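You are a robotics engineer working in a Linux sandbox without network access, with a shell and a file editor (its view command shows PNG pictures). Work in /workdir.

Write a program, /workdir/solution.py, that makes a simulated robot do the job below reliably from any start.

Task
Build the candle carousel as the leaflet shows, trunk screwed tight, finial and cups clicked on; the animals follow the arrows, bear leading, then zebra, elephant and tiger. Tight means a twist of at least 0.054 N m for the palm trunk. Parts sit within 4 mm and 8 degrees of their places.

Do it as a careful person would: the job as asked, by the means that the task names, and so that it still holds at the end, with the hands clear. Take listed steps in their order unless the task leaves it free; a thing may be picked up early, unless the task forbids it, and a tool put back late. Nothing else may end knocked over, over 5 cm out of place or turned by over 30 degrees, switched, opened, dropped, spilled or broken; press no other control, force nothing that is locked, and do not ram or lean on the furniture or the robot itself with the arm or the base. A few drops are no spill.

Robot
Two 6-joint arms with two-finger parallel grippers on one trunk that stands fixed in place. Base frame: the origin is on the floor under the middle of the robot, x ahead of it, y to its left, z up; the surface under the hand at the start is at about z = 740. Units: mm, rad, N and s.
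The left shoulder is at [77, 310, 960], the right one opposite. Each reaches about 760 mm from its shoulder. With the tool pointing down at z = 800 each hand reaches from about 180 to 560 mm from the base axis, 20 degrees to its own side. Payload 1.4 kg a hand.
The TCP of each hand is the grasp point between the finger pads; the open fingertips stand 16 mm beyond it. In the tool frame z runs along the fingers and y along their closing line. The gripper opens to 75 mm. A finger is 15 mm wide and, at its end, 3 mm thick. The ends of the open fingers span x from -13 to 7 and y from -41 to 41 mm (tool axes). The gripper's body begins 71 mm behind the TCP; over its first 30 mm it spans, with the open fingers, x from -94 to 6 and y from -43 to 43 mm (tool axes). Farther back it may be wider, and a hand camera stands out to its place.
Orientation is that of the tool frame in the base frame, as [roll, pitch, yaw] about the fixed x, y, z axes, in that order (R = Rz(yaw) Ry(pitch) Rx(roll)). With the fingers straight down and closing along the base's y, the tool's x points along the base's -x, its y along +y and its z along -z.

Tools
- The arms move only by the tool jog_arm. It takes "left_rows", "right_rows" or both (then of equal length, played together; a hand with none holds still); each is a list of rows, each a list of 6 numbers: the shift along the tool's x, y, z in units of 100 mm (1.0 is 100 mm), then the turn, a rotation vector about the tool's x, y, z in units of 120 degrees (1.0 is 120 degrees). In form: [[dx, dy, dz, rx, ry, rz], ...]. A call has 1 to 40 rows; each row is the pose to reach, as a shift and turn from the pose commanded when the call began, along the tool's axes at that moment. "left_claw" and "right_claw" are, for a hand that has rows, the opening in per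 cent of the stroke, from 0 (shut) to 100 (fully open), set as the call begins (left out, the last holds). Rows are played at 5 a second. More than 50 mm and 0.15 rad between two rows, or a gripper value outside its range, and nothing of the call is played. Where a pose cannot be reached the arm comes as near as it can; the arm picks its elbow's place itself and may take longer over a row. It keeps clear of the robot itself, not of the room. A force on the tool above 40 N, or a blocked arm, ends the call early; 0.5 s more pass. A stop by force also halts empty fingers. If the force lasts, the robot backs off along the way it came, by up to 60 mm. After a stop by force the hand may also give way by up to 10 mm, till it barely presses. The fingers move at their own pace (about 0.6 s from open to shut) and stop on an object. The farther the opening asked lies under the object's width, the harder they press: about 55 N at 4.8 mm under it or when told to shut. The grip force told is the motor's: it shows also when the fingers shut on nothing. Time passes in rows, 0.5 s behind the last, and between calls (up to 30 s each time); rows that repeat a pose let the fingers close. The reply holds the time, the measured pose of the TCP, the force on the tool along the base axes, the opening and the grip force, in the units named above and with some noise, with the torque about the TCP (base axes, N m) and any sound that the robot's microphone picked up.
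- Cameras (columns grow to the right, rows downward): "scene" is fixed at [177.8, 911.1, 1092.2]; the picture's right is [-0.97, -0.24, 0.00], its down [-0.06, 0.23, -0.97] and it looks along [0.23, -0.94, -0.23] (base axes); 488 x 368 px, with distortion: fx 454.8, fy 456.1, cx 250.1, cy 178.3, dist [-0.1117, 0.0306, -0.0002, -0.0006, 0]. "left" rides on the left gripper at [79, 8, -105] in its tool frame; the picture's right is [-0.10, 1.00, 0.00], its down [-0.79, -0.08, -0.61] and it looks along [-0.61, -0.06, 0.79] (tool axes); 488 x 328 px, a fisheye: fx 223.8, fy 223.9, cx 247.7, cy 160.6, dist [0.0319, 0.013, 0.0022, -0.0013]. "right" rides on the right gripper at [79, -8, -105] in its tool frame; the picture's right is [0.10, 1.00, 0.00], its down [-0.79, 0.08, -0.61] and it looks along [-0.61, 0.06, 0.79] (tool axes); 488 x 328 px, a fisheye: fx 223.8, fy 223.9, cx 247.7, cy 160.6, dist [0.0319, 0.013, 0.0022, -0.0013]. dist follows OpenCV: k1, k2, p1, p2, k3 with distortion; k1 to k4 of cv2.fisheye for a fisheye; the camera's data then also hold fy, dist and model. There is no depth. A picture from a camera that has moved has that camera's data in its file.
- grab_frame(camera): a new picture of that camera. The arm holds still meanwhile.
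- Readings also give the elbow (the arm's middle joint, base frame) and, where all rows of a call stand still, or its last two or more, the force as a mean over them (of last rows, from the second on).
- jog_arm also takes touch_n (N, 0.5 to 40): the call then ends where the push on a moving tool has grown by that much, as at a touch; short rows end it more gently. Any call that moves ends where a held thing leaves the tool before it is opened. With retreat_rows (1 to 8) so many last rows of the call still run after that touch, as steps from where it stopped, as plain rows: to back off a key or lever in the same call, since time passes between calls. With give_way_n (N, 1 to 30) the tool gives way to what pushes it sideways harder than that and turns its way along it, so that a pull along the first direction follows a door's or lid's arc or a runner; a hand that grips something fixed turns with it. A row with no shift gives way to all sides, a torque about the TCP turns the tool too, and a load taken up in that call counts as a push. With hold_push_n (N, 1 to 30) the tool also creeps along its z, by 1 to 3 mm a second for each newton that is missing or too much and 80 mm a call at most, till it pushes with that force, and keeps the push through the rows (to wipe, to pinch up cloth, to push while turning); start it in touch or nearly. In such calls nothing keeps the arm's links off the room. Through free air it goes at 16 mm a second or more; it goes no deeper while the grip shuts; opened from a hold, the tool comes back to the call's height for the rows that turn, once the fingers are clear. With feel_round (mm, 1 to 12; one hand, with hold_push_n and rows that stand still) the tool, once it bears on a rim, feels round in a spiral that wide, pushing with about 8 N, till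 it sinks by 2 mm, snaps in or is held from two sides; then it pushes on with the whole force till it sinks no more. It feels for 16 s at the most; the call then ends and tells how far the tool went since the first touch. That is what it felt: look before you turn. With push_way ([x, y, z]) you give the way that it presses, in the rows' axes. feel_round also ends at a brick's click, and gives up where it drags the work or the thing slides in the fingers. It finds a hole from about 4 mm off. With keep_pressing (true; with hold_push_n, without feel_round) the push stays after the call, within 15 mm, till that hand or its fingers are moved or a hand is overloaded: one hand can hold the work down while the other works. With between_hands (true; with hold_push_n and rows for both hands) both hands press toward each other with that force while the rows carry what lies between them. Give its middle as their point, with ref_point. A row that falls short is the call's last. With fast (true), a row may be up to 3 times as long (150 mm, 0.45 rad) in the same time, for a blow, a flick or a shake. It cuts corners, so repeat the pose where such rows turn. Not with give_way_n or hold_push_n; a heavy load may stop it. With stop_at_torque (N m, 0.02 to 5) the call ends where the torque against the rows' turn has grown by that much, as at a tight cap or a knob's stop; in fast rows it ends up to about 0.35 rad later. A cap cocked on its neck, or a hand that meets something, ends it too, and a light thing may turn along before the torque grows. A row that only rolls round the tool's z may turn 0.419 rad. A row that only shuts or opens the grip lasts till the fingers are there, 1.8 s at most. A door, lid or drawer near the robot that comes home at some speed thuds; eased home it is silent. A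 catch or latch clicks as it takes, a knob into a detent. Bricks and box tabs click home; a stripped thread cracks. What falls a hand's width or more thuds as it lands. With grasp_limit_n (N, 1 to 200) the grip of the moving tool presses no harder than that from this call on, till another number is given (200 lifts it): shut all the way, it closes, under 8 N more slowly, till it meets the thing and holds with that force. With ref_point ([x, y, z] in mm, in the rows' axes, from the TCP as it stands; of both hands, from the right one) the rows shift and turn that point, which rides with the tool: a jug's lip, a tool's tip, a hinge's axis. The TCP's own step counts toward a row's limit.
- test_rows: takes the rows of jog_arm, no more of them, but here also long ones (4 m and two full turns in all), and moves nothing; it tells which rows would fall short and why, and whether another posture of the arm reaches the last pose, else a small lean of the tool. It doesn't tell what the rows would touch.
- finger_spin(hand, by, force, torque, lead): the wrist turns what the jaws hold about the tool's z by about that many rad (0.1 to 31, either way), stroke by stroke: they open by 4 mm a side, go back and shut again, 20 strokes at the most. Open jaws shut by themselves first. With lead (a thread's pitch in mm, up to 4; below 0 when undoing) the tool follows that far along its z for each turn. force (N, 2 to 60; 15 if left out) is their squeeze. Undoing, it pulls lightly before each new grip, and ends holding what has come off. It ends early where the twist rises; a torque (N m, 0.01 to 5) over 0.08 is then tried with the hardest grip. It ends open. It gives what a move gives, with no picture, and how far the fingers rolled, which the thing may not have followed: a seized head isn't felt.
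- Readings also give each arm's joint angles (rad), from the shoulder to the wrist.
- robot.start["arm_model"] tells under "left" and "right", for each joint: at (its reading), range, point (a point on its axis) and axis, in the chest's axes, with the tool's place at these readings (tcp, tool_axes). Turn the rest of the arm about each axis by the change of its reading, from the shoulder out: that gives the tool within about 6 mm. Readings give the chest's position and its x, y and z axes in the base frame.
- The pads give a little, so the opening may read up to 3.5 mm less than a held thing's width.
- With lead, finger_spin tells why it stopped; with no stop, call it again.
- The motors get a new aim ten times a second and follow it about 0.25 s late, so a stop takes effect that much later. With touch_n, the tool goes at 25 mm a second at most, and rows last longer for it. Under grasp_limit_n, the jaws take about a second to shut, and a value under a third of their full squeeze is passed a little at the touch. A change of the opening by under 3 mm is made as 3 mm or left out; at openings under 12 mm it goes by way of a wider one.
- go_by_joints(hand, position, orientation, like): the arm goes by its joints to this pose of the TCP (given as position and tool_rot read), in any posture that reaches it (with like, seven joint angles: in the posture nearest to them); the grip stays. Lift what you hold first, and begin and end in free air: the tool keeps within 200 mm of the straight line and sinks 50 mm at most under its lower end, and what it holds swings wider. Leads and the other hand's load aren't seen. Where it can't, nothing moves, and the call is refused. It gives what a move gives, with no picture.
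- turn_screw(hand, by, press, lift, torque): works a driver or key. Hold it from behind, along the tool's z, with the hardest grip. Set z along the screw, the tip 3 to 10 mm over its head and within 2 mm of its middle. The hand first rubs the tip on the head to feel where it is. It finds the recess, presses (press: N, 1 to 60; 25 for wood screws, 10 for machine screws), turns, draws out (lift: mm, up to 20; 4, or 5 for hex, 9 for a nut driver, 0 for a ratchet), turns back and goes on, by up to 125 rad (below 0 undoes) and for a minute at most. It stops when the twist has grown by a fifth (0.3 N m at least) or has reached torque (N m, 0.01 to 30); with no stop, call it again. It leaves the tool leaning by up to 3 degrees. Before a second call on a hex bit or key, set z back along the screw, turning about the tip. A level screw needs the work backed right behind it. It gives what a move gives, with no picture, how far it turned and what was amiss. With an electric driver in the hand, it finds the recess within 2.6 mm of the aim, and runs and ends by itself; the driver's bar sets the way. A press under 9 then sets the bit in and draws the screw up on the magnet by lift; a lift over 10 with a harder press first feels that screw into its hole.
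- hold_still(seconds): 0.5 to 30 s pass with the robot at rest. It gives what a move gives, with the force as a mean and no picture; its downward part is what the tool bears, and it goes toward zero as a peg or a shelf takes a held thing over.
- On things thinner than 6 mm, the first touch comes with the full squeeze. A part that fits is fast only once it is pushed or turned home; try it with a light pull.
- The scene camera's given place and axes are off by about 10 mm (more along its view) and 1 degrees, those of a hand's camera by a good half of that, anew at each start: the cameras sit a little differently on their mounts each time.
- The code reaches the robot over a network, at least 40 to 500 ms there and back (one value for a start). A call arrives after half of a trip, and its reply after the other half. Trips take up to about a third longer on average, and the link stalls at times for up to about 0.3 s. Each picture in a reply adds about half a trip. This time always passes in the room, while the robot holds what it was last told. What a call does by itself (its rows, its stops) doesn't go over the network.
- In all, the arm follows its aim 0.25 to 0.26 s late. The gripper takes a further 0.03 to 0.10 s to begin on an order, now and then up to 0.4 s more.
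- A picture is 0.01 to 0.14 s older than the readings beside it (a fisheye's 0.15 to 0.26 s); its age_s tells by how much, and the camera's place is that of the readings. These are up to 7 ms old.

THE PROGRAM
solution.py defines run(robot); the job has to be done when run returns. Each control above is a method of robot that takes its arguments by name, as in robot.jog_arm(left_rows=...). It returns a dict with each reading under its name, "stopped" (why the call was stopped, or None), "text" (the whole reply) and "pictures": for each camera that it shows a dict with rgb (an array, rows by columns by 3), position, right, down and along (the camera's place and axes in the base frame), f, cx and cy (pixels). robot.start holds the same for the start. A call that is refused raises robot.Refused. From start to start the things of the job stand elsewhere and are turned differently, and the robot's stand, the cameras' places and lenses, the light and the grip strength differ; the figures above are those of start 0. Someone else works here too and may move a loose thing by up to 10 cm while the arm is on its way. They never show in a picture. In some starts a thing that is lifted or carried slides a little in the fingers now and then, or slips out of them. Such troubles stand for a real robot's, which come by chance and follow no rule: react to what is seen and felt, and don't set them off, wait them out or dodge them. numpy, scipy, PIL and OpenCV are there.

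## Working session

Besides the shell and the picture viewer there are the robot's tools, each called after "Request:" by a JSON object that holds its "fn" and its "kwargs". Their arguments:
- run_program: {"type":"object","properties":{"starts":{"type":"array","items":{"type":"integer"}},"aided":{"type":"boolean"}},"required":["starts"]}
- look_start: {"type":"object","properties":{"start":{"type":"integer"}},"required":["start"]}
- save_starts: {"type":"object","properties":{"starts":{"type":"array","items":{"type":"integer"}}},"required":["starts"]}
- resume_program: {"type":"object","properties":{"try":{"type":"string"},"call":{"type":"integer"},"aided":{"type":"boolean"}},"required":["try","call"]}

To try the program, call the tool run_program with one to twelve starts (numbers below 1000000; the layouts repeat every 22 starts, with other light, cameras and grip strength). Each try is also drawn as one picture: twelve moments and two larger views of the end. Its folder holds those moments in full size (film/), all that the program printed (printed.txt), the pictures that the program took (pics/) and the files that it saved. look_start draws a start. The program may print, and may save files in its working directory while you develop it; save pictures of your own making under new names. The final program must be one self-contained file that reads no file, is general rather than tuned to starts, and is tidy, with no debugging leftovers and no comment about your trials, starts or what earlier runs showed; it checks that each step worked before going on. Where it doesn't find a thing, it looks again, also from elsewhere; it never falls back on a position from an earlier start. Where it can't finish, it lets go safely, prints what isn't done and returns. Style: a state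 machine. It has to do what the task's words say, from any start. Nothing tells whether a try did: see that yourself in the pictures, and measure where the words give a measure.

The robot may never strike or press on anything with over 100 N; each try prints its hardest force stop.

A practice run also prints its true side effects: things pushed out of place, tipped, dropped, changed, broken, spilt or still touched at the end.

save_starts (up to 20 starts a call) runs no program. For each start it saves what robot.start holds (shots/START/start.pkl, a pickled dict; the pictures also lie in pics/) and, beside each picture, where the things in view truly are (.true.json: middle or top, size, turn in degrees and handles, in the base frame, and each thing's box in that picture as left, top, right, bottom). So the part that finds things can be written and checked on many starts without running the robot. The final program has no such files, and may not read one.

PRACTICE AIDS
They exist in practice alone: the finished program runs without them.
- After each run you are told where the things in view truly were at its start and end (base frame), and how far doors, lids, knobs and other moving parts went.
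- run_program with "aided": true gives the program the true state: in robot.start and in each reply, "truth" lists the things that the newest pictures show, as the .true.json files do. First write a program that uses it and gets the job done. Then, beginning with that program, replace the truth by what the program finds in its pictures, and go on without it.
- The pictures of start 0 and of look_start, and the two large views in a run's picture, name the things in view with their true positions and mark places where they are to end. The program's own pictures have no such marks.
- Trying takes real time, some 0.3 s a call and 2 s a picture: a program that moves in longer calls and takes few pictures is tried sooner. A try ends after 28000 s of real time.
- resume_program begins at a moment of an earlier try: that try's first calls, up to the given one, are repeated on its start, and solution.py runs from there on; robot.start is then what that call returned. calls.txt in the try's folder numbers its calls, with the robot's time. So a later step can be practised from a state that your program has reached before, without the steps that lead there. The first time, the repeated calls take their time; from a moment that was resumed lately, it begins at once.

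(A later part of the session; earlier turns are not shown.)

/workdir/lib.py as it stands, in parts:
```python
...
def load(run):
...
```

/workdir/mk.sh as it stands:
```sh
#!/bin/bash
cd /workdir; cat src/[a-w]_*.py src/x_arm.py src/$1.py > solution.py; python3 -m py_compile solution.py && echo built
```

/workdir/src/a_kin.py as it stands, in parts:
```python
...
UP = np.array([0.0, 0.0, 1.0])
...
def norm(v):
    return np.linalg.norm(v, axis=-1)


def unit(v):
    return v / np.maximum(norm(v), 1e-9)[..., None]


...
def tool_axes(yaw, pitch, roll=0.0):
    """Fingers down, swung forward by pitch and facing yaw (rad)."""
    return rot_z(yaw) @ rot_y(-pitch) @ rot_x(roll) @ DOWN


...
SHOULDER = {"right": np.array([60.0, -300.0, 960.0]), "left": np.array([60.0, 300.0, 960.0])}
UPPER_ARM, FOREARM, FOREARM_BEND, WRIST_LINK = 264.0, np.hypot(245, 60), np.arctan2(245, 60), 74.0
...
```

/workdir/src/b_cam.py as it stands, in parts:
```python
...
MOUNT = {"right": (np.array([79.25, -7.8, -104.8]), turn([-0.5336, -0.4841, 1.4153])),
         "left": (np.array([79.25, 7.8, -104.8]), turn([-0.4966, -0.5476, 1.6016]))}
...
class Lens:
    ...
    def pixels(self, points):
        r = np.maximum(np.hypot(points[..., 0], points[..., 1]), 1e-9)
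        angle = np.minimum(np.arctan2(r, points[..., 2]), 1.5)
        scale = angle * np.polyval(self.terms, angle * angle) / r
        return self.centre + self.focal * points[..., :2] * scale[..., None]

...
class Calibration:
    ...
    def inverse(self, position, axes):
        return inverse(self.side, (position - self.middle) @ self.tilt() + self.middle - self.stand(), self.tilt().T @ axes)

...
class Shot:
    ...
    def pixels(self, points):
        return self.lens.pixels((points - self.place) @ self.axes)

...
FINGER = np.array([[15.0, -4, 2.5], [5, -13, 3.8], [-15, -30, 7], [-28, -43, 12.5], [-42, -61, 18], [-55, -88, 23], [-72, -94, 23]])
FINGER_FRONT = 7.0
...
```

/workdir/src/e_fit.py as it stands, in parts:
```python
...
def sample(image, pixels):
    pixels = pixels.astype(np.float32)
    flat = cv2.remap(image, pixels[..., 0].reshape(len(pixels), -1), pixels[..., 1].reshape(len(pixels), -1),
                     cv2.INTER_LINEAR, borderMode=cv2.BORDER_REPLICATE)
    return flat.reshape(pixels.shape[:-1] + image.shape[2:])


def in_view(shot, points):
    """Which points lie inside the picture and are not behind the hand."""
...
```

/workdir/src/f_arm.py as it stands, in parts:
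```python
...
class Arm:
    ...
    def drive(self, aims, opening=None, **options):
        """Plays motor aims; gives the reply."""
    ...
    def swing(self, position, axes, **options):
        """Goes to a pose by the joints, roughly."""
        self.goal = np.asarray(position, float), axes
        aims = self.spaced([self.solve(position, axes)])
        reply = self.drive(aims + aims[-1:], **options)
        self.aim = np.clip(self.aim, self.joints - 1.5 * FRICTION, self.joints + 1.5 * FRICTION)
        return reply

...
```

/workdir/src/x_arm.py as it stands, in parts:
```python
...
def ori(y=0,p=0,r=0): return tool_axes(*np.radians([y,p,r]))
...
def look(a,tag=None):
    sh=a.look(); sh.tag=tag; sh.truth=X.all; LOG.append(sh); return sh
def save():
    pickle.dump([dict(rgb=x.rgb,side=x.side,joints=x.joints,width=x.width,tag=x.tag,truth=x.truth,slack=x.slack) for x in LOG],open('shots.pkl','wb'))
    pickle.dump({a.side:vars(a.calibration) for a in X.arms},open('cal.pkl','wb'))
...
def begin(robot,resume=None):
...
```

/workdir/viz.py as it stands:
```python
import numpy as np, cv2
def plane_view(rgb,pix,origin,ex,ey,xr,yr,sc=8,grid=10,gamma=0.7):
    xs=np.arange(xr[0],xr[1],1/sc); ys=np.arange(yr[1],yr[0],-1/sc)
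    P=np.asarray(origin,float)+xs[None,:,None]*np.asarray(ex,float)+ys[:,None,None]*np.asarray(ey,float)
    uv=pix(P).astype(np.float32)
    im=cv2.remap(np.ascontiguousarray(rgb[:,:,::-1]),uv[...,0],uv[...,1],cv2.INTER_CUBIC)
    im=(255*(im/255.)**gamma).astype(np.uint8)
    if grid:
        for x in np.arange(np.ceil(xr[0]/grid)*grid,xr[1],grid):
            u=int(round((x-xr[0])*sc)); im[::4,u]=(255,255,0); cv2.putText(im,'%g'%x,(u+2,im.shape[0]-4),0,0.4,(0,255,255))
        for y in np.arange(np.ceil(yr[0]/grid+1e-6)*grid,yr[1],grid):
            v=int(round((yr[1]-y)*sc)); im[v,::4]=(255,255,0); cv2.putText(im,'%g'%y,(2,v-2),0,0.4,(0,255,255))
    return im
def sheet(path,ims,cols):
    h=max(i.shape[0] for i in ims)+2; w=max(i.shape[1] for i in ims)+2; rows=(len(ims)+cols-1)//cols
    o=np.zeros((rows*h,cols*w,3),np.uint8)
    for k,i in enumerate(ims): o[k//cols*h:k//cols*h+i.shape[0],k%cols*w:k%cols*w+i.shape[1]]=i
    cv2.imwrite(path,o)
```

View /workdir/v/a.png

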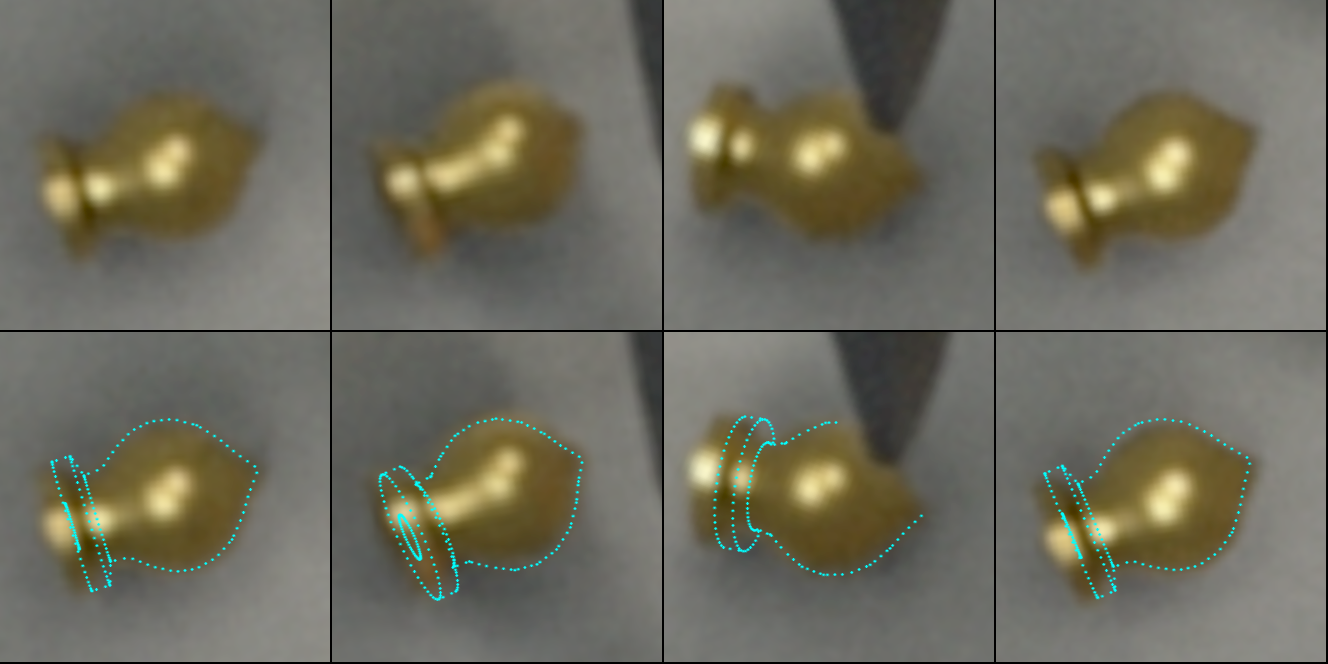

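View /workdir/runs/024_start32/film.png

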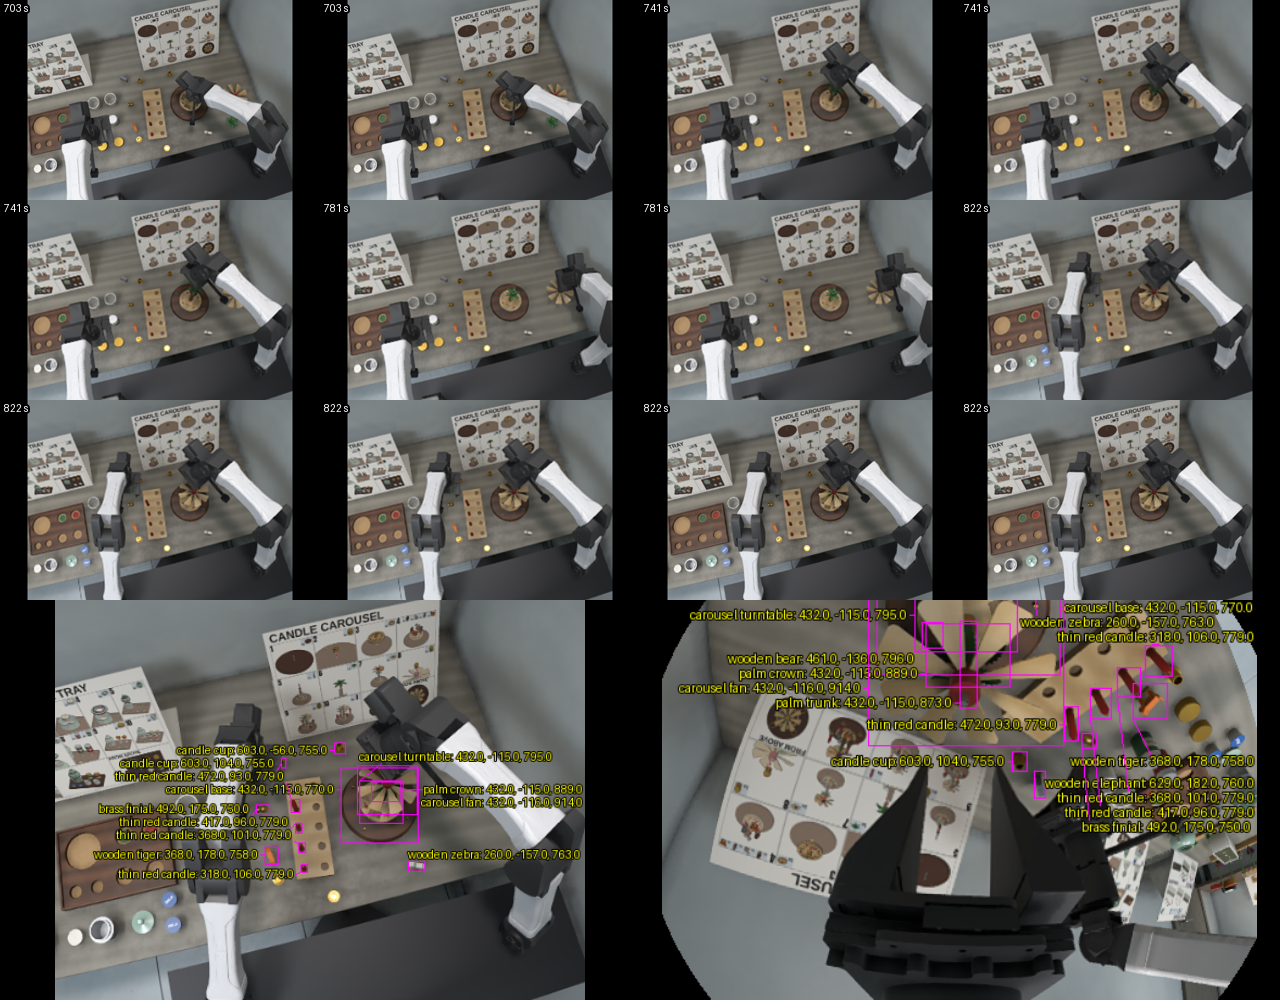

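```bash
cd /workdir && cat > g2.py <<'E'
from lib import *
S,c=load(sys.argv[1]); S=[s for s in S if s.tag=='cal']
xs=np.arange(900,120,-1.); ys=np.arange(620,-620,-1.); P=np.stack(np.broadcast_arrays(xs[:,None],ys[None],750.),-1)
best=np.zeros(P.shape[:2]); im=np.zeros(P.shape,np.uint8)
for s in S:
    v=s.place-P; q=unit(v)[...,2]**4/norm(v)*in_view(s,P); m=q>best; best[m]=q[m]; im[m]=sample(s.rgb,s.pixels(P))[m]
im=np.ascontiguousarray(im[...,::-1])
for x in range(200,900,100): im[900-x,::6]=(255,255,0); cv2.putText(im,str(x),(2,900-x),0,.5,(0,255,255))
for y in range(-600,601,100): im[::6,620-y]=(255,255,0); cv2.putText(im,str(y),(620-y,775),0,.5,(0,255,255))
cv2.imwrite('v/a.png',im)
E
python3 g2.py 014_start32
```

```text
(no output)
```

View /workdir/v/a.png

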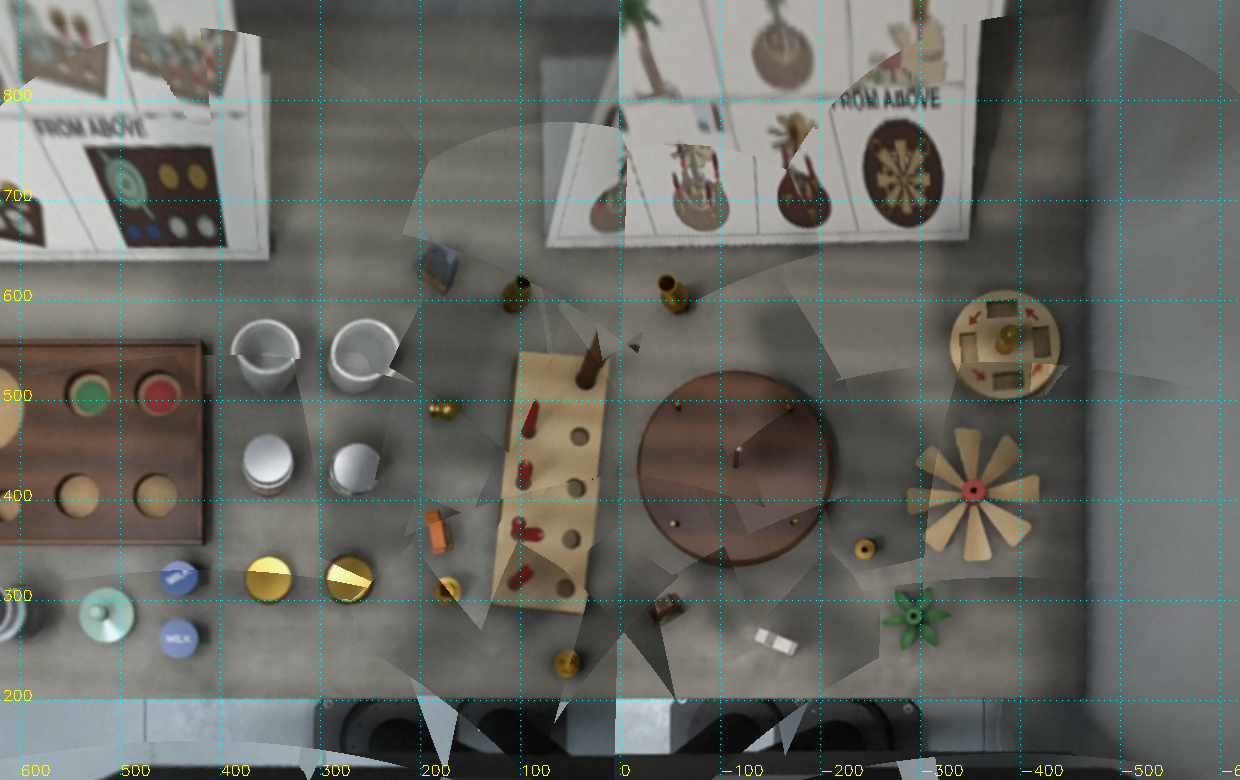

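```bash
cd /workdir && cat > g3.py <<'E'
from lib import *
ims=[]
for st in (0,1,9,14):
    d=pickle.load(open(f'shots/{st}/start.pkl','rb')); p=d['pictures']['scene']
    K=np.array([[p['f'],0,p['cx']],[0,p['fy'],p['cy']],[0,0,1]]); A=np.array([p['right'],p['down'],p['along']])
    pix=lambda P:cv2.projectPoints(((P-p['position'])@A.T).reshape(-1,3),np.zeros(3),np.zeros(3),K,np.array(p['dist']))[0].reshape(P.shape[:-1]+(2,))
    R=Rotation.from_euler('xyz',d['left_tool_rot']).as_matrix(); o=np.array(d['left_position'])
    ims.append(plane_view(p['rgb'],pix,o,R[:,0],-R[:,2],(-130,140),(-30,230),2.4,20,0.45))
sheet('v/a.png',ims,2)
E
python3 g3.py
```

```text
(no output)
```

View /workdir/v/a.png

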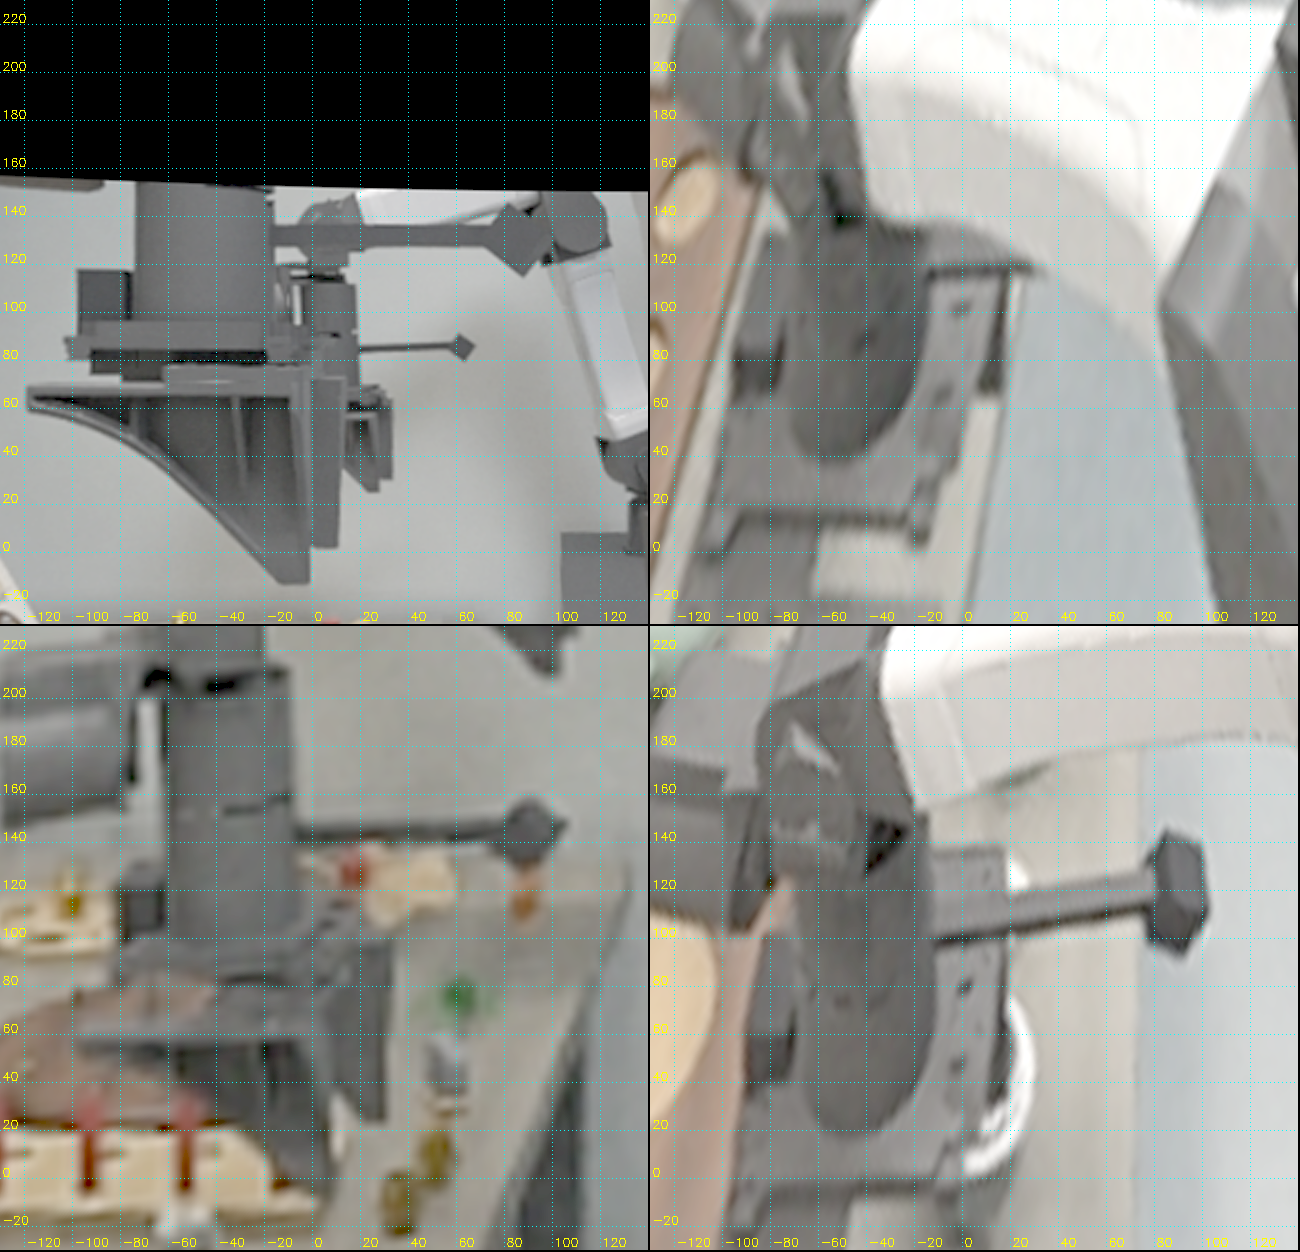

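```bash
cd /workdir && cat > src/x_e19.py <<'E'
def run(robot):
    try:
        a,b=begin(robot,'014_start32/cal'); out=[]
        a.swing([380,-200,1020],ori(45,30)); a.swing([400,-110,1040],ori(90,50))
        for R,w in ((ori(0,0),75),(ori(60,0),75),(ori(-90,0),75),(ori(-90,0),20),(ori(-40,50),20),(ori(0,0),0)):
            b.swing([400,70,950],R,opening=w); b.drive([b.aim]*3); look(a,'other'); out.append((b.true_joints,b.tcp,b.tool,b.width))
        pickle.dump(out,open('other.pkl','wb'))
    finally: save()
E
./mk.sh x_e19
```

```text
built
```

Request:
{"fn": "resume_program", "kwargs": {"try": "014_start32", "call": 60, "aided": true}}

```text
start 32: the program ran to its end; ended at 106 s after 20 calls; force stops 0; side effects: none; picture: runs/025_start32/film.png
truly, at the start (base frame, mm): carousel base middle [433.0, -115.0, 770.0], turned -90.0 degrees; brass collar middle [355.0, -245.0, 748.0], turned 118.0 degrees; carousel turntable middle [556.0, -384.0, 761.0], turned 95.0 degrees; wooden tiger middle [368.0, 178.0, 758.0], turned 9.0 degrees; wooden elephant middle [629.0, 182.0, 760.0], turned 52.0 degrees; wooden zebra middle [260.0, -157.0, 763.0], turned 68.0 degrees; wooden bear middle [292.0, -47.0, 758.0], turned -60.0 degrees; palm crown middle [284.0, -294.0, 751.0], turned 97.0 degrees; carousel fan middle [407.0, -352.0, 754.0], turned 95.0 degrees; thin red candle middle [318.0, 106.0, 779.0], turned 84.0 degrees; thin red candle middle [368.0, 101.0, 779.0], turned 84.0 degrees; thin red candle middle [417.0, 96.0, 779.0], turned 84.0 degrees; thin red candle middle [467.0, 91.0, 779.0], turned 84.0 degrees; palm trunk middle [517.0, 36.0, 813.0], turned 84.0 degrees; brass finial middle [492.0, 175.0, 750.0],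 turned 9.0 degrees; candle cup middle [603.0, 104.0, 755.0], turned -146.0 degrees
truly, at the end (base frame, mm): carousel base middle [433.0, -115.0, 770.0], turned -90.0 degrees; brass collar middle [355.0, -245.0, 748.0], turned 118.0 degrees; carousel turntable middle [556.0, -384.0, 761.0], turned 95.0 degrees; wooden tiger middle [368.0, 178.0, 758.0], turned 9.0 degrees; wooden elephant middle [629.0, 182.0, 760.0], turned 52.0 degrees; wooden zebra middle [260.0, -157.0, 763.0], turned 68.0 degrees; wooden bear middle [292.0, -47.0, 758.0], turned -60.0 degrees; palm crown middle [284.0, -294.0, 751.0], turned 97.0 degrees; carousel fan middle [407.0, -352.0, 754.0], turned 95.0 degrees; thin red candle middle [318.0, 106.0, 779.0], turned 84.0 degrees; thin red candle middle [368.0, 101.0, 779.0], turned 84.0 degrees; thin red candle middle [417.0, 96.0, 779.0], turned 84.0 degrees; thin red candle middle [467.0, 91.0, 779.0], turned 84.0 degrees; palm trunk middle [517.0, 36.0, 813.0], turned 84.0 degrees; brass finial middle [492.0, 175.0, 750.0], turned 9.0 degrees; candle cup middle [603.0, 104.0, 755.0], turned -146.0 degrees
```

```bash
cd /workdir && cat > g4.py <<'E'
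from lib import *
S,c=load('025_start32'); O=pickle.load(open('runs/025_start32/other.pkl','rb')); ims=[]
for s,(q,o,R,w),k in zip(S,O,range(6)):
    if k in(0,5): ims.append(plane_view(s.rgb,s.pixels,o,R[:,0],-R[:,2],(-130,140),(-30,290),2.0,20,0.5))
    if k==2: ims.append(plane_view(s.rgb,s.pixels,o-R[:,0]*40,R[:,1],-R[:,2],(-130,140),(-30,290),2.0,20,0.5))
    if k in(1,3,4): ims.append(cv2.resize((255*(s.rgb[:280,110:390,::-1]/255.)**.5).astype(np.uint8),None,fx=1.9,fy=1.9,interpolation=cv2.INTER_CUBIC))
sheet('v/a.png',ims,3)
E
python3 g4.py
```

```text
(no output)
```

View /workdir/v/a.png

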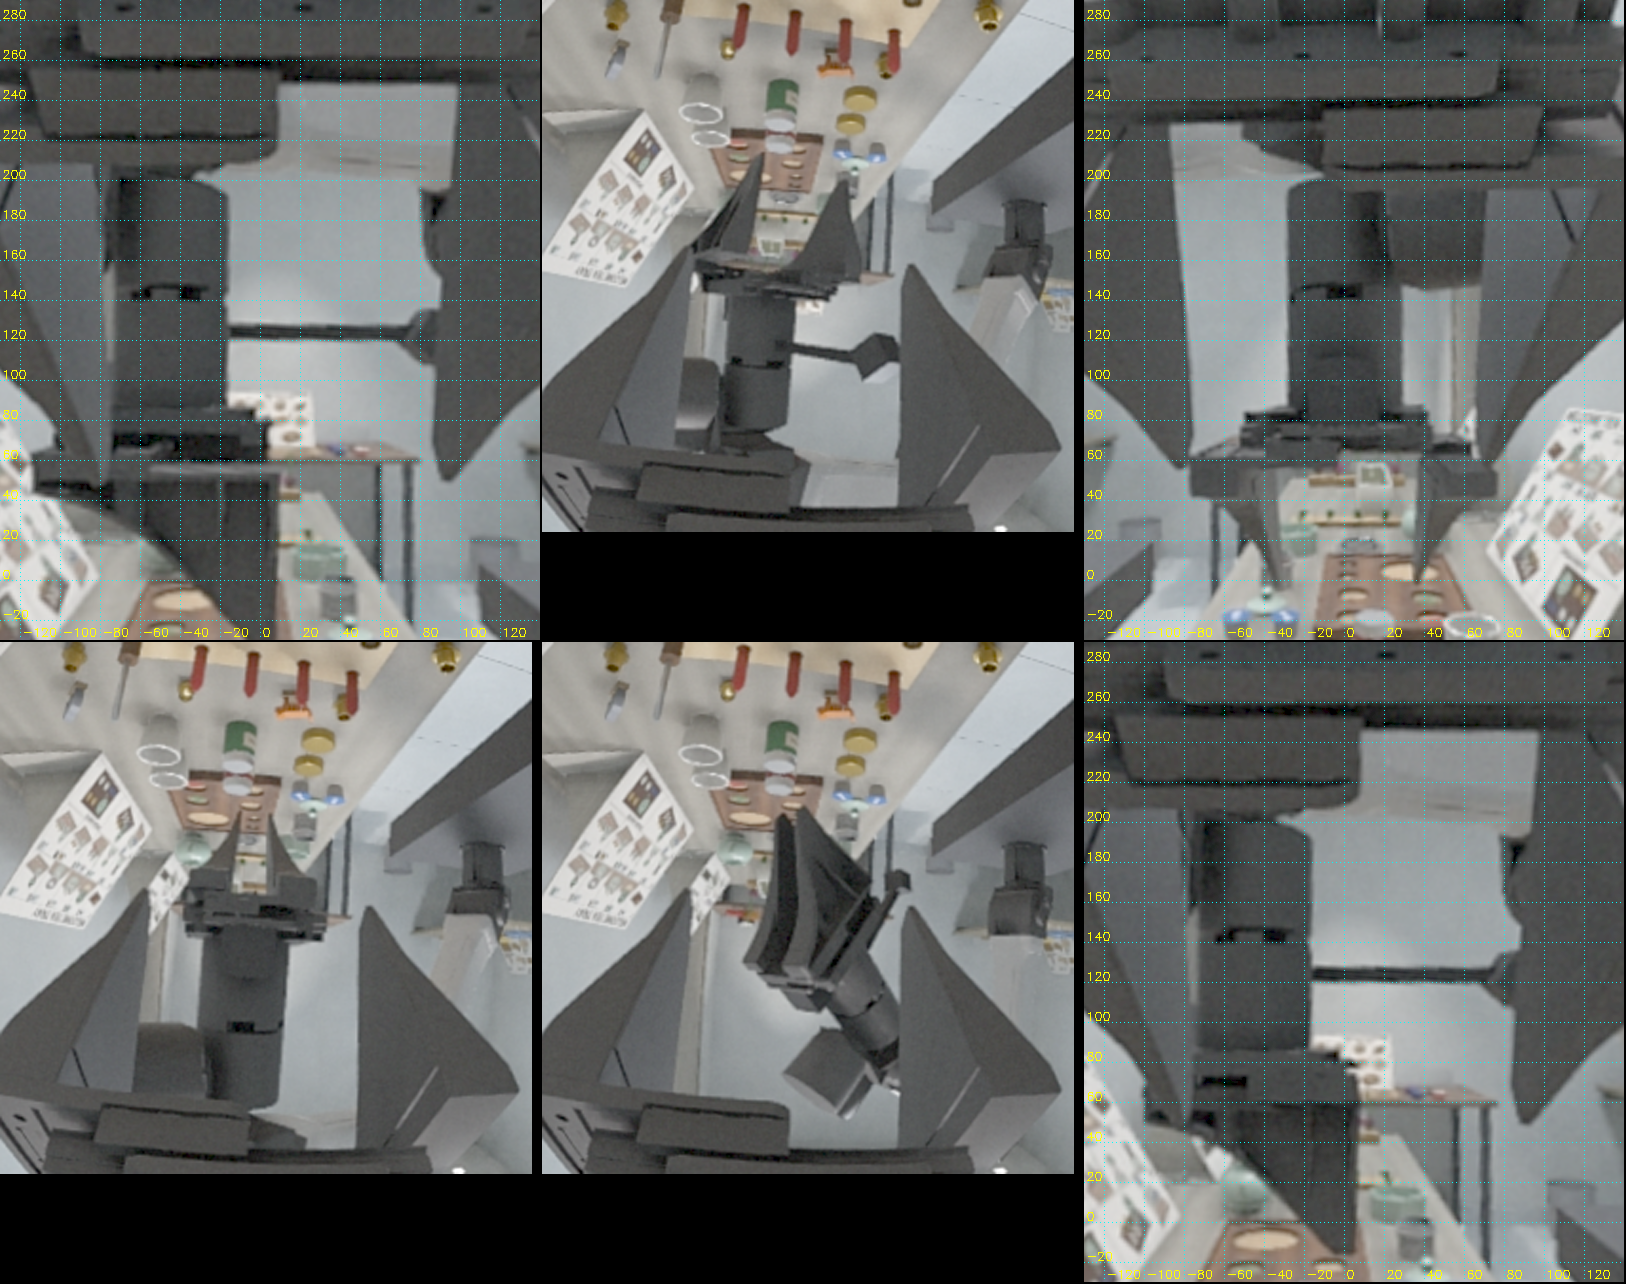

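```bash
cd /workdir && cat src/x_e4.py | head -30; head -c 2500 runs/006_start11/printed.txt; echo; ls runs/006_start11 runs/007_start11 runs/009_start10 | head -50
```

```text
def run(robot):
  a,b=begin(robot)
  try:
    out=[]
    a.joint([300,-200,900],ori(20,10),hold=1)
    for y in (-420,-300,-150,0):
      for yaw,pitch in ((0,0),(0,20),(0,40),(90,0),(-70,0),(0,-20),(60,20)):
        for z in (750,790,830):
            yy=az(a,[250,y,0])+yaw; R=ori(yy,pitch); ps=[[x,y,z] for x in np.arange(340,140,-5.)]
            p0,R0=forward('right',a.aim); rows=[[float(v) for v in np.r_[R0.T@(np.array(p)-p0)/100,Rotation.from_matrix(R0.T@R).as_rotvec()/np.radians(120)]] for p in ps]
            try: r=call('test_rows',right_rows=rows); out.append((y,yy,pitch,z,r['text']))
            except Exception as e: print(e)
    pickle.dump(out,open('body.pkl','wb')); print(out[0],out[8],{k:v for k,v in r.items() if k!='text'},sep='\n')
    for d in ([0,0,0],[3,0,0],[60,40,0]):
        t0=X.last['t']; p,R=forward('right',a.aim); p=p+d
        r=call('go_by_joints',hand='right',position=[float(v) for v in p],orientation=[float(v) for v in Rotation.from_matrix(R).as_euler('xyz')],like=X.last['right_joint angles'])
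        a.aim=inverse('right',p,R)[0]; print('gbj',r['t']-t0,np.array(r['right_position'])-p,(a.q-a.aim)*1e3,extra(r))
    c=np.array(tr('base')['centre']); p=np.array(tr('collar')['centre'])
    R=ori(az(a,p),10); pick(a,p+[0,0,3],R,45,tag='collar'); print(trs('collar')); mark('collar')
    R=ori(az(a,c),10); t=at([c[0],c[1],811],R); a.joint(t+[0,0,40],R); a.look('collar'); print(trs('collar'),a.p+a.R@[0,0,8])
    sweep(a,t,R,'collar',[(x,0) for x in range(-4,5)]+[(0,y) for y in range(-4,5)],12)
  finally: save()
unreachable right [330, -250, 960]
unreachable right [300, -130, 960]
unreachable right [440, -150, 970]
unreachable left [330, 250, 960]
unreachable left [300, 130, 960]
unreachable left [440, 150, 970]

runs/006_start11:
cal0.pkl
calls.txt
film
film.png
log.pkl
pics
printed.txt
solution.py

runs/007_start11:
S.pkl
c68.pkl
cal.pkl
cal26.pkl
cal68.pkl
calls.txt
dNone.pkl
film
film.png
pics
printed.txt
shots.pkl
solution.py

runs/009_start10:
cal.pkl
calls.txt
film
film.png
pics
printed.txt
shots.pkl
solution.py
```

```bash
cd /workdir && python3 - <<'E'
import pickle,glob
f=glob.glob('runs/*/body.pkl'); print(f)
o=pickle.load(open(f[0],'rb'))
for k in (0,23,44,52,60): print(o[k][:4],o[k][4][:700])
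E
```

```text
['runs/008_start10/body.pkl']
(-420, np.float64(-32.27564431457763), 0, 750) right hand would fall short: row 21, 22, 23, 24, 25, 26, 27, 28, 29, 30, 31, 32, 33, 34, 35, 36, 37, 38, 39, 40 (row 21: the arm would meet the robot's body; short by 7.0 mm and 0.0 rad; no clear posture reaches the last pose from here; it does with the tool turned by [0.279, 0.436, 0.0] rad about the base axes)
(-300, np.float64(0.0), 0, 830) right hand would fall short: row 24, 25, 26, 27, 28, 29, 30, 31, 32, 33, 34, 35, 36, 37, 38, 39, 40 (row 24: the arm would meet the robot's body; short by 4.0 mm and 0.0 rad; no clear posture reaches the last pose from here)
(-150, np.float64(38.29016319224307), 0, 830) right hand would fall short: row 30, 31, 32, 33, 34, 35, 36, 37, 38, 39, 40 (row 30: the arm would meet the robot's body; short by 6.0 mm and 0.0 rad; no clear posture reaches the last pose from here)
(-150, np.float64(128.29016319224309), 0, 790) right hand would fall short: row 16, 17, 18, 19, 20, 21, 22, 23, 24, 25, 26, 27, 28, 29, 30, 31, 32, 33, 34, 35, 36, 37, 38, 39, 40 (row 16: the arm would meet the robot's body; short by 6.0 mm and 0.0 rad; no clear posture reaches the last pose from here)
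(-150, np.float64(98.29016319224307), 20, 750) right hand would fall short: row 23, 24, 25, 26, 27, 28, 29, 30, 31, 32, 33, 34, 35, 36, 37, 38, 39, 40 (row 23: the arm would meet the robot's body; short by 7.0 mm and 0.0 rad; no clear posture reaches the last pose from here)
```

```bash
cd /workdir && cat > src/g_room.py <<'E'

# ---------------------------------------------------------- room for the arms

def row_of_balls(start, end, count, radius):
    return np.c_[np.linspace(start, end, count), np.full(count, radius)]


def finger_balls():
    """Small balls along the rims of the finger on the tool's +y side, when it is shut."""
    balls = []
    for z in (14.5, 10, 5, -1, -8, -16, -25, -35, -45, -54):
        back, thick = (np.interp(-z, -FINGER[:, 0], FINGER[:, k]) for k in (1, 2))
        count = int(np.ceil((FINGER_FRONT - back) / (8 - min(z, 0) / 4))) + 1
        for y in {1.5, max(thick - 1.5, 1.5)} if z < -5 else {thick - 1.5}:
            balls.append(row_of_balls([back + 1.5, y, z], [FINGER_FRONT - 1.5, y, z], count if y > 1.5 or z > -5 else 2, 1.5))
    return np.vstack(balls)


FINGER_BALLS = finger_balls()
PALM_BALLS = np.vstack([row_of_balls([-82, y, -72], [-6, y, -72], 5, 14) for y in (-32, -11, 11, 32)]
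                       + [row_of_balls([-44, 0, -100], [-44, 0, -190], 5, 31), row_of_balls([-82, 0, -98], [-82, 0, -98], 1, 20),
                          row_of_balls([-5, 0, -125], [65, 0, -125], 7, 9)])


def hand_balls(side, width):
    """Balls (x, y, z, radius) that fill a hand, in the tool's axes."""
    finger = FINGER_BALLS + [0, width / 2, 0, 0]
    place, axes = MOUNT[side]
    camera = place - 16 * axes[:, 2]
    return np.vstack([finger, finger * [1, -1, 1, 1], PALM_BALLS,
                      row_of_balls(camera - 10 * axes[:, 0], camera + 10 * axes[:, 0], 3, 17)])


def arm_balls(side, q):
    """Balls that fill the wrist and the forearm, for each row of joint angles."""
    out = np.stack([np.cos(q[:, 0]), np.sin(q[:, 0]), np.zeros(len(q))], 1)

    def way(angle):
        return out * np.sin(angle)[:, None] + UP * np.cos(angle)[:, None]

    lean = q[:, 1:4].sum(1)
    elbow = SHOULDER[side] + 20 * out + UPPER_ARM * way(q[:, 1])
    hinge = elbow + FOREARM * way(q[:, 1] + q[:, 2] + FOREARM_BEND)
    motor = hinge - WRIST_LINK * way(lean) + 48 * way(lean + np.pi / 2)
    centres = [motor] + [hinge + (elbow - hinge) * share for share in np.arange(7) / 7]
    return np.concatenate([np.stack(centres, 1), np.broadcast_to(np.r_[38.0, [46] * 7][:, None], (len(q), 8, 1))], 2)
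E
cat > g5.py <<'E'
from lib import *
import re
o=pickle.load(open('runs/008_start10/body.pkl','rb')); H=hand_balls('right',75); print(len(H))
for y,yy,p,z,t in o:
    m=re.search(r'row (\d+): ([^;]*); short by ([\d.]+)',t)
    if not m: print(y,int(yy),p,z,'free'); continue
    x=340-5*(int(m[1])-1); R=tool_axes(np.radians(yy),np.radians(p)); P=np.array([x,y,z]); q=inverse('right',P,R)[0]
    B=np.vstack([np.c_[P+H[:,:3]@R.T,H[:,3]],arm_balls('right',q[None])[0]])
    d=np.stack([B[:,0]-165,B[:,2]-845],1); dd=np.where(d.max(1)>0,norm(np.maximum(d,0)),d.max(1))-B[:,3]; k=dd.argmin()
    print(y,int(yy),p,z,x,m[2][-14:],m[3],'| %.0f'%dd[k],k,B[k].round())
E
python3 g5.py
```

```text
152
-420 -32 0 750 240 e robot's body 7.0 | 5 151 [ 165. -371.  867.   17.]
-420 -32 0 790 175 e robot's body 4.0 | -22 100 [ 143. -460.  825.    2.]
-420 -32 0 830 145 e robot's body 5.0 | -31 58 [ 127. -454.  816.    2.]
-420 -32 20 750 285 e robot's body 5.0 | -11 149 [ 171. -370.  830.   17.]
-420 -32 20 790 260 e robot's body 5.0 | 8 151 [ 155. -352.  870.   17.]
-420 -32 20 830 190 e robot's body 5.0 | -6 79 [ 161. -451.  836.    2.]
-420 -32 40 750 300 e robot's body 3.0 | -13 149 [ 169. -359.  783.   17.]
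-420 -32 40 790 300 e robot's body 7.0 | -13 149 [ 169. -359.  823.   17.]
-420 -32 40 830 290 e robot's body 8.0 | 0 151 [ 169. -342.  862.   17.]
-420 57 0 750 215 e robot's body 6.0 | -4 57 [ 163. -393.  804.    2.]
-420 57 0 790 215 e robot's body 6.0 | -2 57 [ 163. -393.  844.    2.]
-420 57 0 830 205 e robot's body 6.0 | -0 28 [ 165. -401.  846.    2.]
-420 -102 0 750 225 e robot's body 6.0 | -17 110 [ 150. -490.  804.    2.]
-420 -102 0 790 225 e robot's body 6.0 | -9 103 [ 157. -473.  835.    2.]
-420 -102 0 830 215 e robot's body 5.0 | 0 82 [ 166. -440.  846.    2.]
-420 -32 -20 750 145 e robot's body 7.0 | -51 60 [ 116. -447.  738.    2.]
-420 -32 -20 790 145 e robot's body 7.0 | -51 60 [ 116. -447.  778.    2.]
-420 -32 -20 830 150 e robot's body 5.0 | -31 58 [ 128. -451.  815.    2.]
-420 27 20 750 210 e robot's body 8.0 | -32 151 [  99. -477.  830.   17.]
-420 27 20 790 210 e robot's body 8.0 | -5 57 [ 162. -379.  839.    2.]
-420 27 20 830 200 e robot's body 4.0 | 4 28 [ 170. -387.  843.    2.]
-300 0 0 750 250 e robot's body 5.0 | 5 151 [ 160. -299.  867.   17.]
-300 0 0 790 200 e robot's body 6.0 | 28 2 [ 194. -261.  776.    2.]
-300 0 0 830 225 e robot's body 4.0 | 53 2 [ 220. -261.  816.    2.]
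-300 0 20 750 295 e robot's body 7.0 | -12 151 [ 170. -299.  830.   17.]
-300 0 20 790 275 e robot's body 8.0 | 8 151 [ 150. -299.  870.   17.]
-300 0 20 830 240 e robot's body 8.0 | 48 151 [ 115. -299.  910.   17.]
-300 0 40 750 310 e robot's body 7.0 | -16 151 [ 166. -299.  782.   17.]
-300 0 40 790 315 e robot's body 6.0 | -11 151 [ 171. -299.  822.   17.]
-300 0 40 830 315 e robot's body 6.0 | 1 151 [ 171. -299.  862.   17.]
-300 90 0 750 225 e robot's body 3.0 | -0 52 [ 166. -216.  804.    2.]
-300 90 0 790 225 e robot's body 3.0 | -0 52 [ 166. -216.  844.    2.]
-300 90 0 830 210 e robot's body 6.0 | 0 24 [ 167. -270.  846.    2.]
-300 -70 0 750 220 e robot's body 5.0 | -3 115 [ 163. -315.  804.    2.]
-300 -70 0 790 220 e robot's body 4.0 | -2 115 [ 163. -315.  844.    2.]
-300 -70 0 830 210 e robot's body 5.0 | 1 86 [ 167. -310.  846.    2.]
-300 0 -20 750 150 e robot's body 6.0 | -27 2 [ 140. -261.  738.    2.]
-300 0 -20 790 170 e robot's body 7.0 | -7 2 [ 160. -261.  778.    2.]
-300 0 -20 830 180 e robot's body 5.0 | 3 2 [ 170. -261.  818.    2.]
-300 60 20 750 230 e robot's body 3.0 | -15 151 [ 167. -407.  830.   17.]
-300 60 20 790 225 e robot's body 7.0 | -4 57 [ 162. -291.  839.    2.]
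-300 60 20 830 210 e robot's body 8.0 | 1 28 [ 167. -288.  843.    2.]
-150 38 0 750 230 e robot's body 5.0 | 5 151 [ 159. -205.  867.   17.]
-150 38 0 790 200 e robot's body 9.0 | -5 49 [ 162. -110.  835.    2.]
-150 38 0 830 195 e robot's body 6.0 | -2 21 [ 165. -121.  838.    2.]
-150 38 20 750 265 e robot's body 8.0 | -16 151 [ 166. -226.  830.   17.]
-150 38 20 790 250 e robot's body 7.0 | 8 151 [ 151. -226.  870.   17.]
-150 38 20 830 205 e robot's body 5.0 | 3 28 [ 170. -123.  843.    2.]
-150 38 40 750 280 e robot's body 7.0 | -16 151 [ 166. -239.  782.   17.]
-150 38 40 790 280 e robot's body 8.0 | -16 151 [ 166. -239.  822.   17.]
-150 38 40 830 280 e robot's body 7.0 | 0 151 [ 166. -239.  862.   17.]
-150 128 0 750 265 e robot's body 6.0 | 0 52 [ 167. -120.  804.    2.]
-150 128 0 790 265 e robot's body 6.0 | 0 52 [ 167. -120.  844.    2.]
-150 128 0 830 225 e robot's body 7.0 | 6 24 [ 173. -154.  846.    2.]
-150 -31 0 750 240 e robot's body 8.0 | 5 151 [ 164. -102.  867.   17.]
-150 -31 0 790 195 e robot's body 6.0 | -5 107 [ 161. -194.  835.    2.]
-150 -31 0 830 190 e robot's body 6.0 | -3 79 [ 163. -183.  838.    2.]
-150 38 -20 750 185 e robot's body 8.0 | -13 2 [ 153. -126.  738.    2.]
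-150 38 -20 790 190 e robot's body 5.0 | -8 2 [ 158. -126.  778.    2.]
-150 38 -20 830 195 e robot's body 4.0 | -3 2 [ 163. -126.  818.    2.]
-150 98 20 750 230 e robot's body 7.0 | -3 52 [163. -98. 830.   2.]
-150 98 20 790 225 e robot's body 6.0 | 1 56 [ 168. -165.  845.    2.]
-150 98 20 830 210 e robot's body 5.0 | -1 17 [ 166. -138.  845.    2.]
0 57 0 750 215 e robot's body 6.0 | -4 57 [163.  27. 804.   2.]
0 57 0 790 215 e robot's body 6.0 | -2 57 [163.  27. 844.   2.]
0 57 0 830 205 e robot's body 6.0 | -0 28 [165.  19. 846.   2.]
0 57 20 750 235 e robot's body 3.0 | -15 151 [ 167. -105.  830.   17.]
0 57 20 790 225 e robot's body 7.0 | -4 57 [163.  11. 839.   2.]
0 57 20 830 210 e robot's body 9.0 | 1 28 [168.  14. 843.   2.]
0 57 40 750 245 e robot's body 4.0 | -15 151 [ 167. -121.  782.   17.]
0 57 40 790 245 e robot's body 4.0 | -15 151 [ 167. -121.  822.   17.]
0 57 40 830 240 e robot's body 7.0 | 0 151 [ 162. -121.  862.   17.]
0 147 0 750 270 e robot's body 6.0 | 1 52 [167.  -4. 804.   2.]
0 147 0 790 270 e robot's body 6.0 | 1 52 [167.  -4. 844.   2.]
0 147 0 830 225 e robot's body 4.0 | 9 31 [167. -19. 855.   2.]
0 -12 0 750 245 e robot's body 7.0 | 5 151 [157.  20. 867.  17.]
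0 -12 0 790 180 e robot's body 3.0 | -4 107 [163. -53. 835.   2.]
0 -12 0 830 175 e robot's body 6.0 | -6 79 [161. -40. 838.   2.]
0 57 -20 750 205 e robot's body 5.0 | -4 57 [163.  43. 803.   2.]
0 57 -20 790 340  the shoulder) 6.0 | 131 57 [298.  43. 843.   2.]
0 57 -20 830 340  the shoulder) 17.0 | 135 42 [300.  33. 865.   2.]
0 117 20 750 245 e robot's body 6.0 | -2 52 [165.  27. 830.   2.]
0 117 20 790 235 e robot's body 6.0 | 7 38 [173.   8. 840.   2.]
0 117 20 830 215 e robot's body 3.0 | 3 17 [169.  -3. 845.   2.]
```

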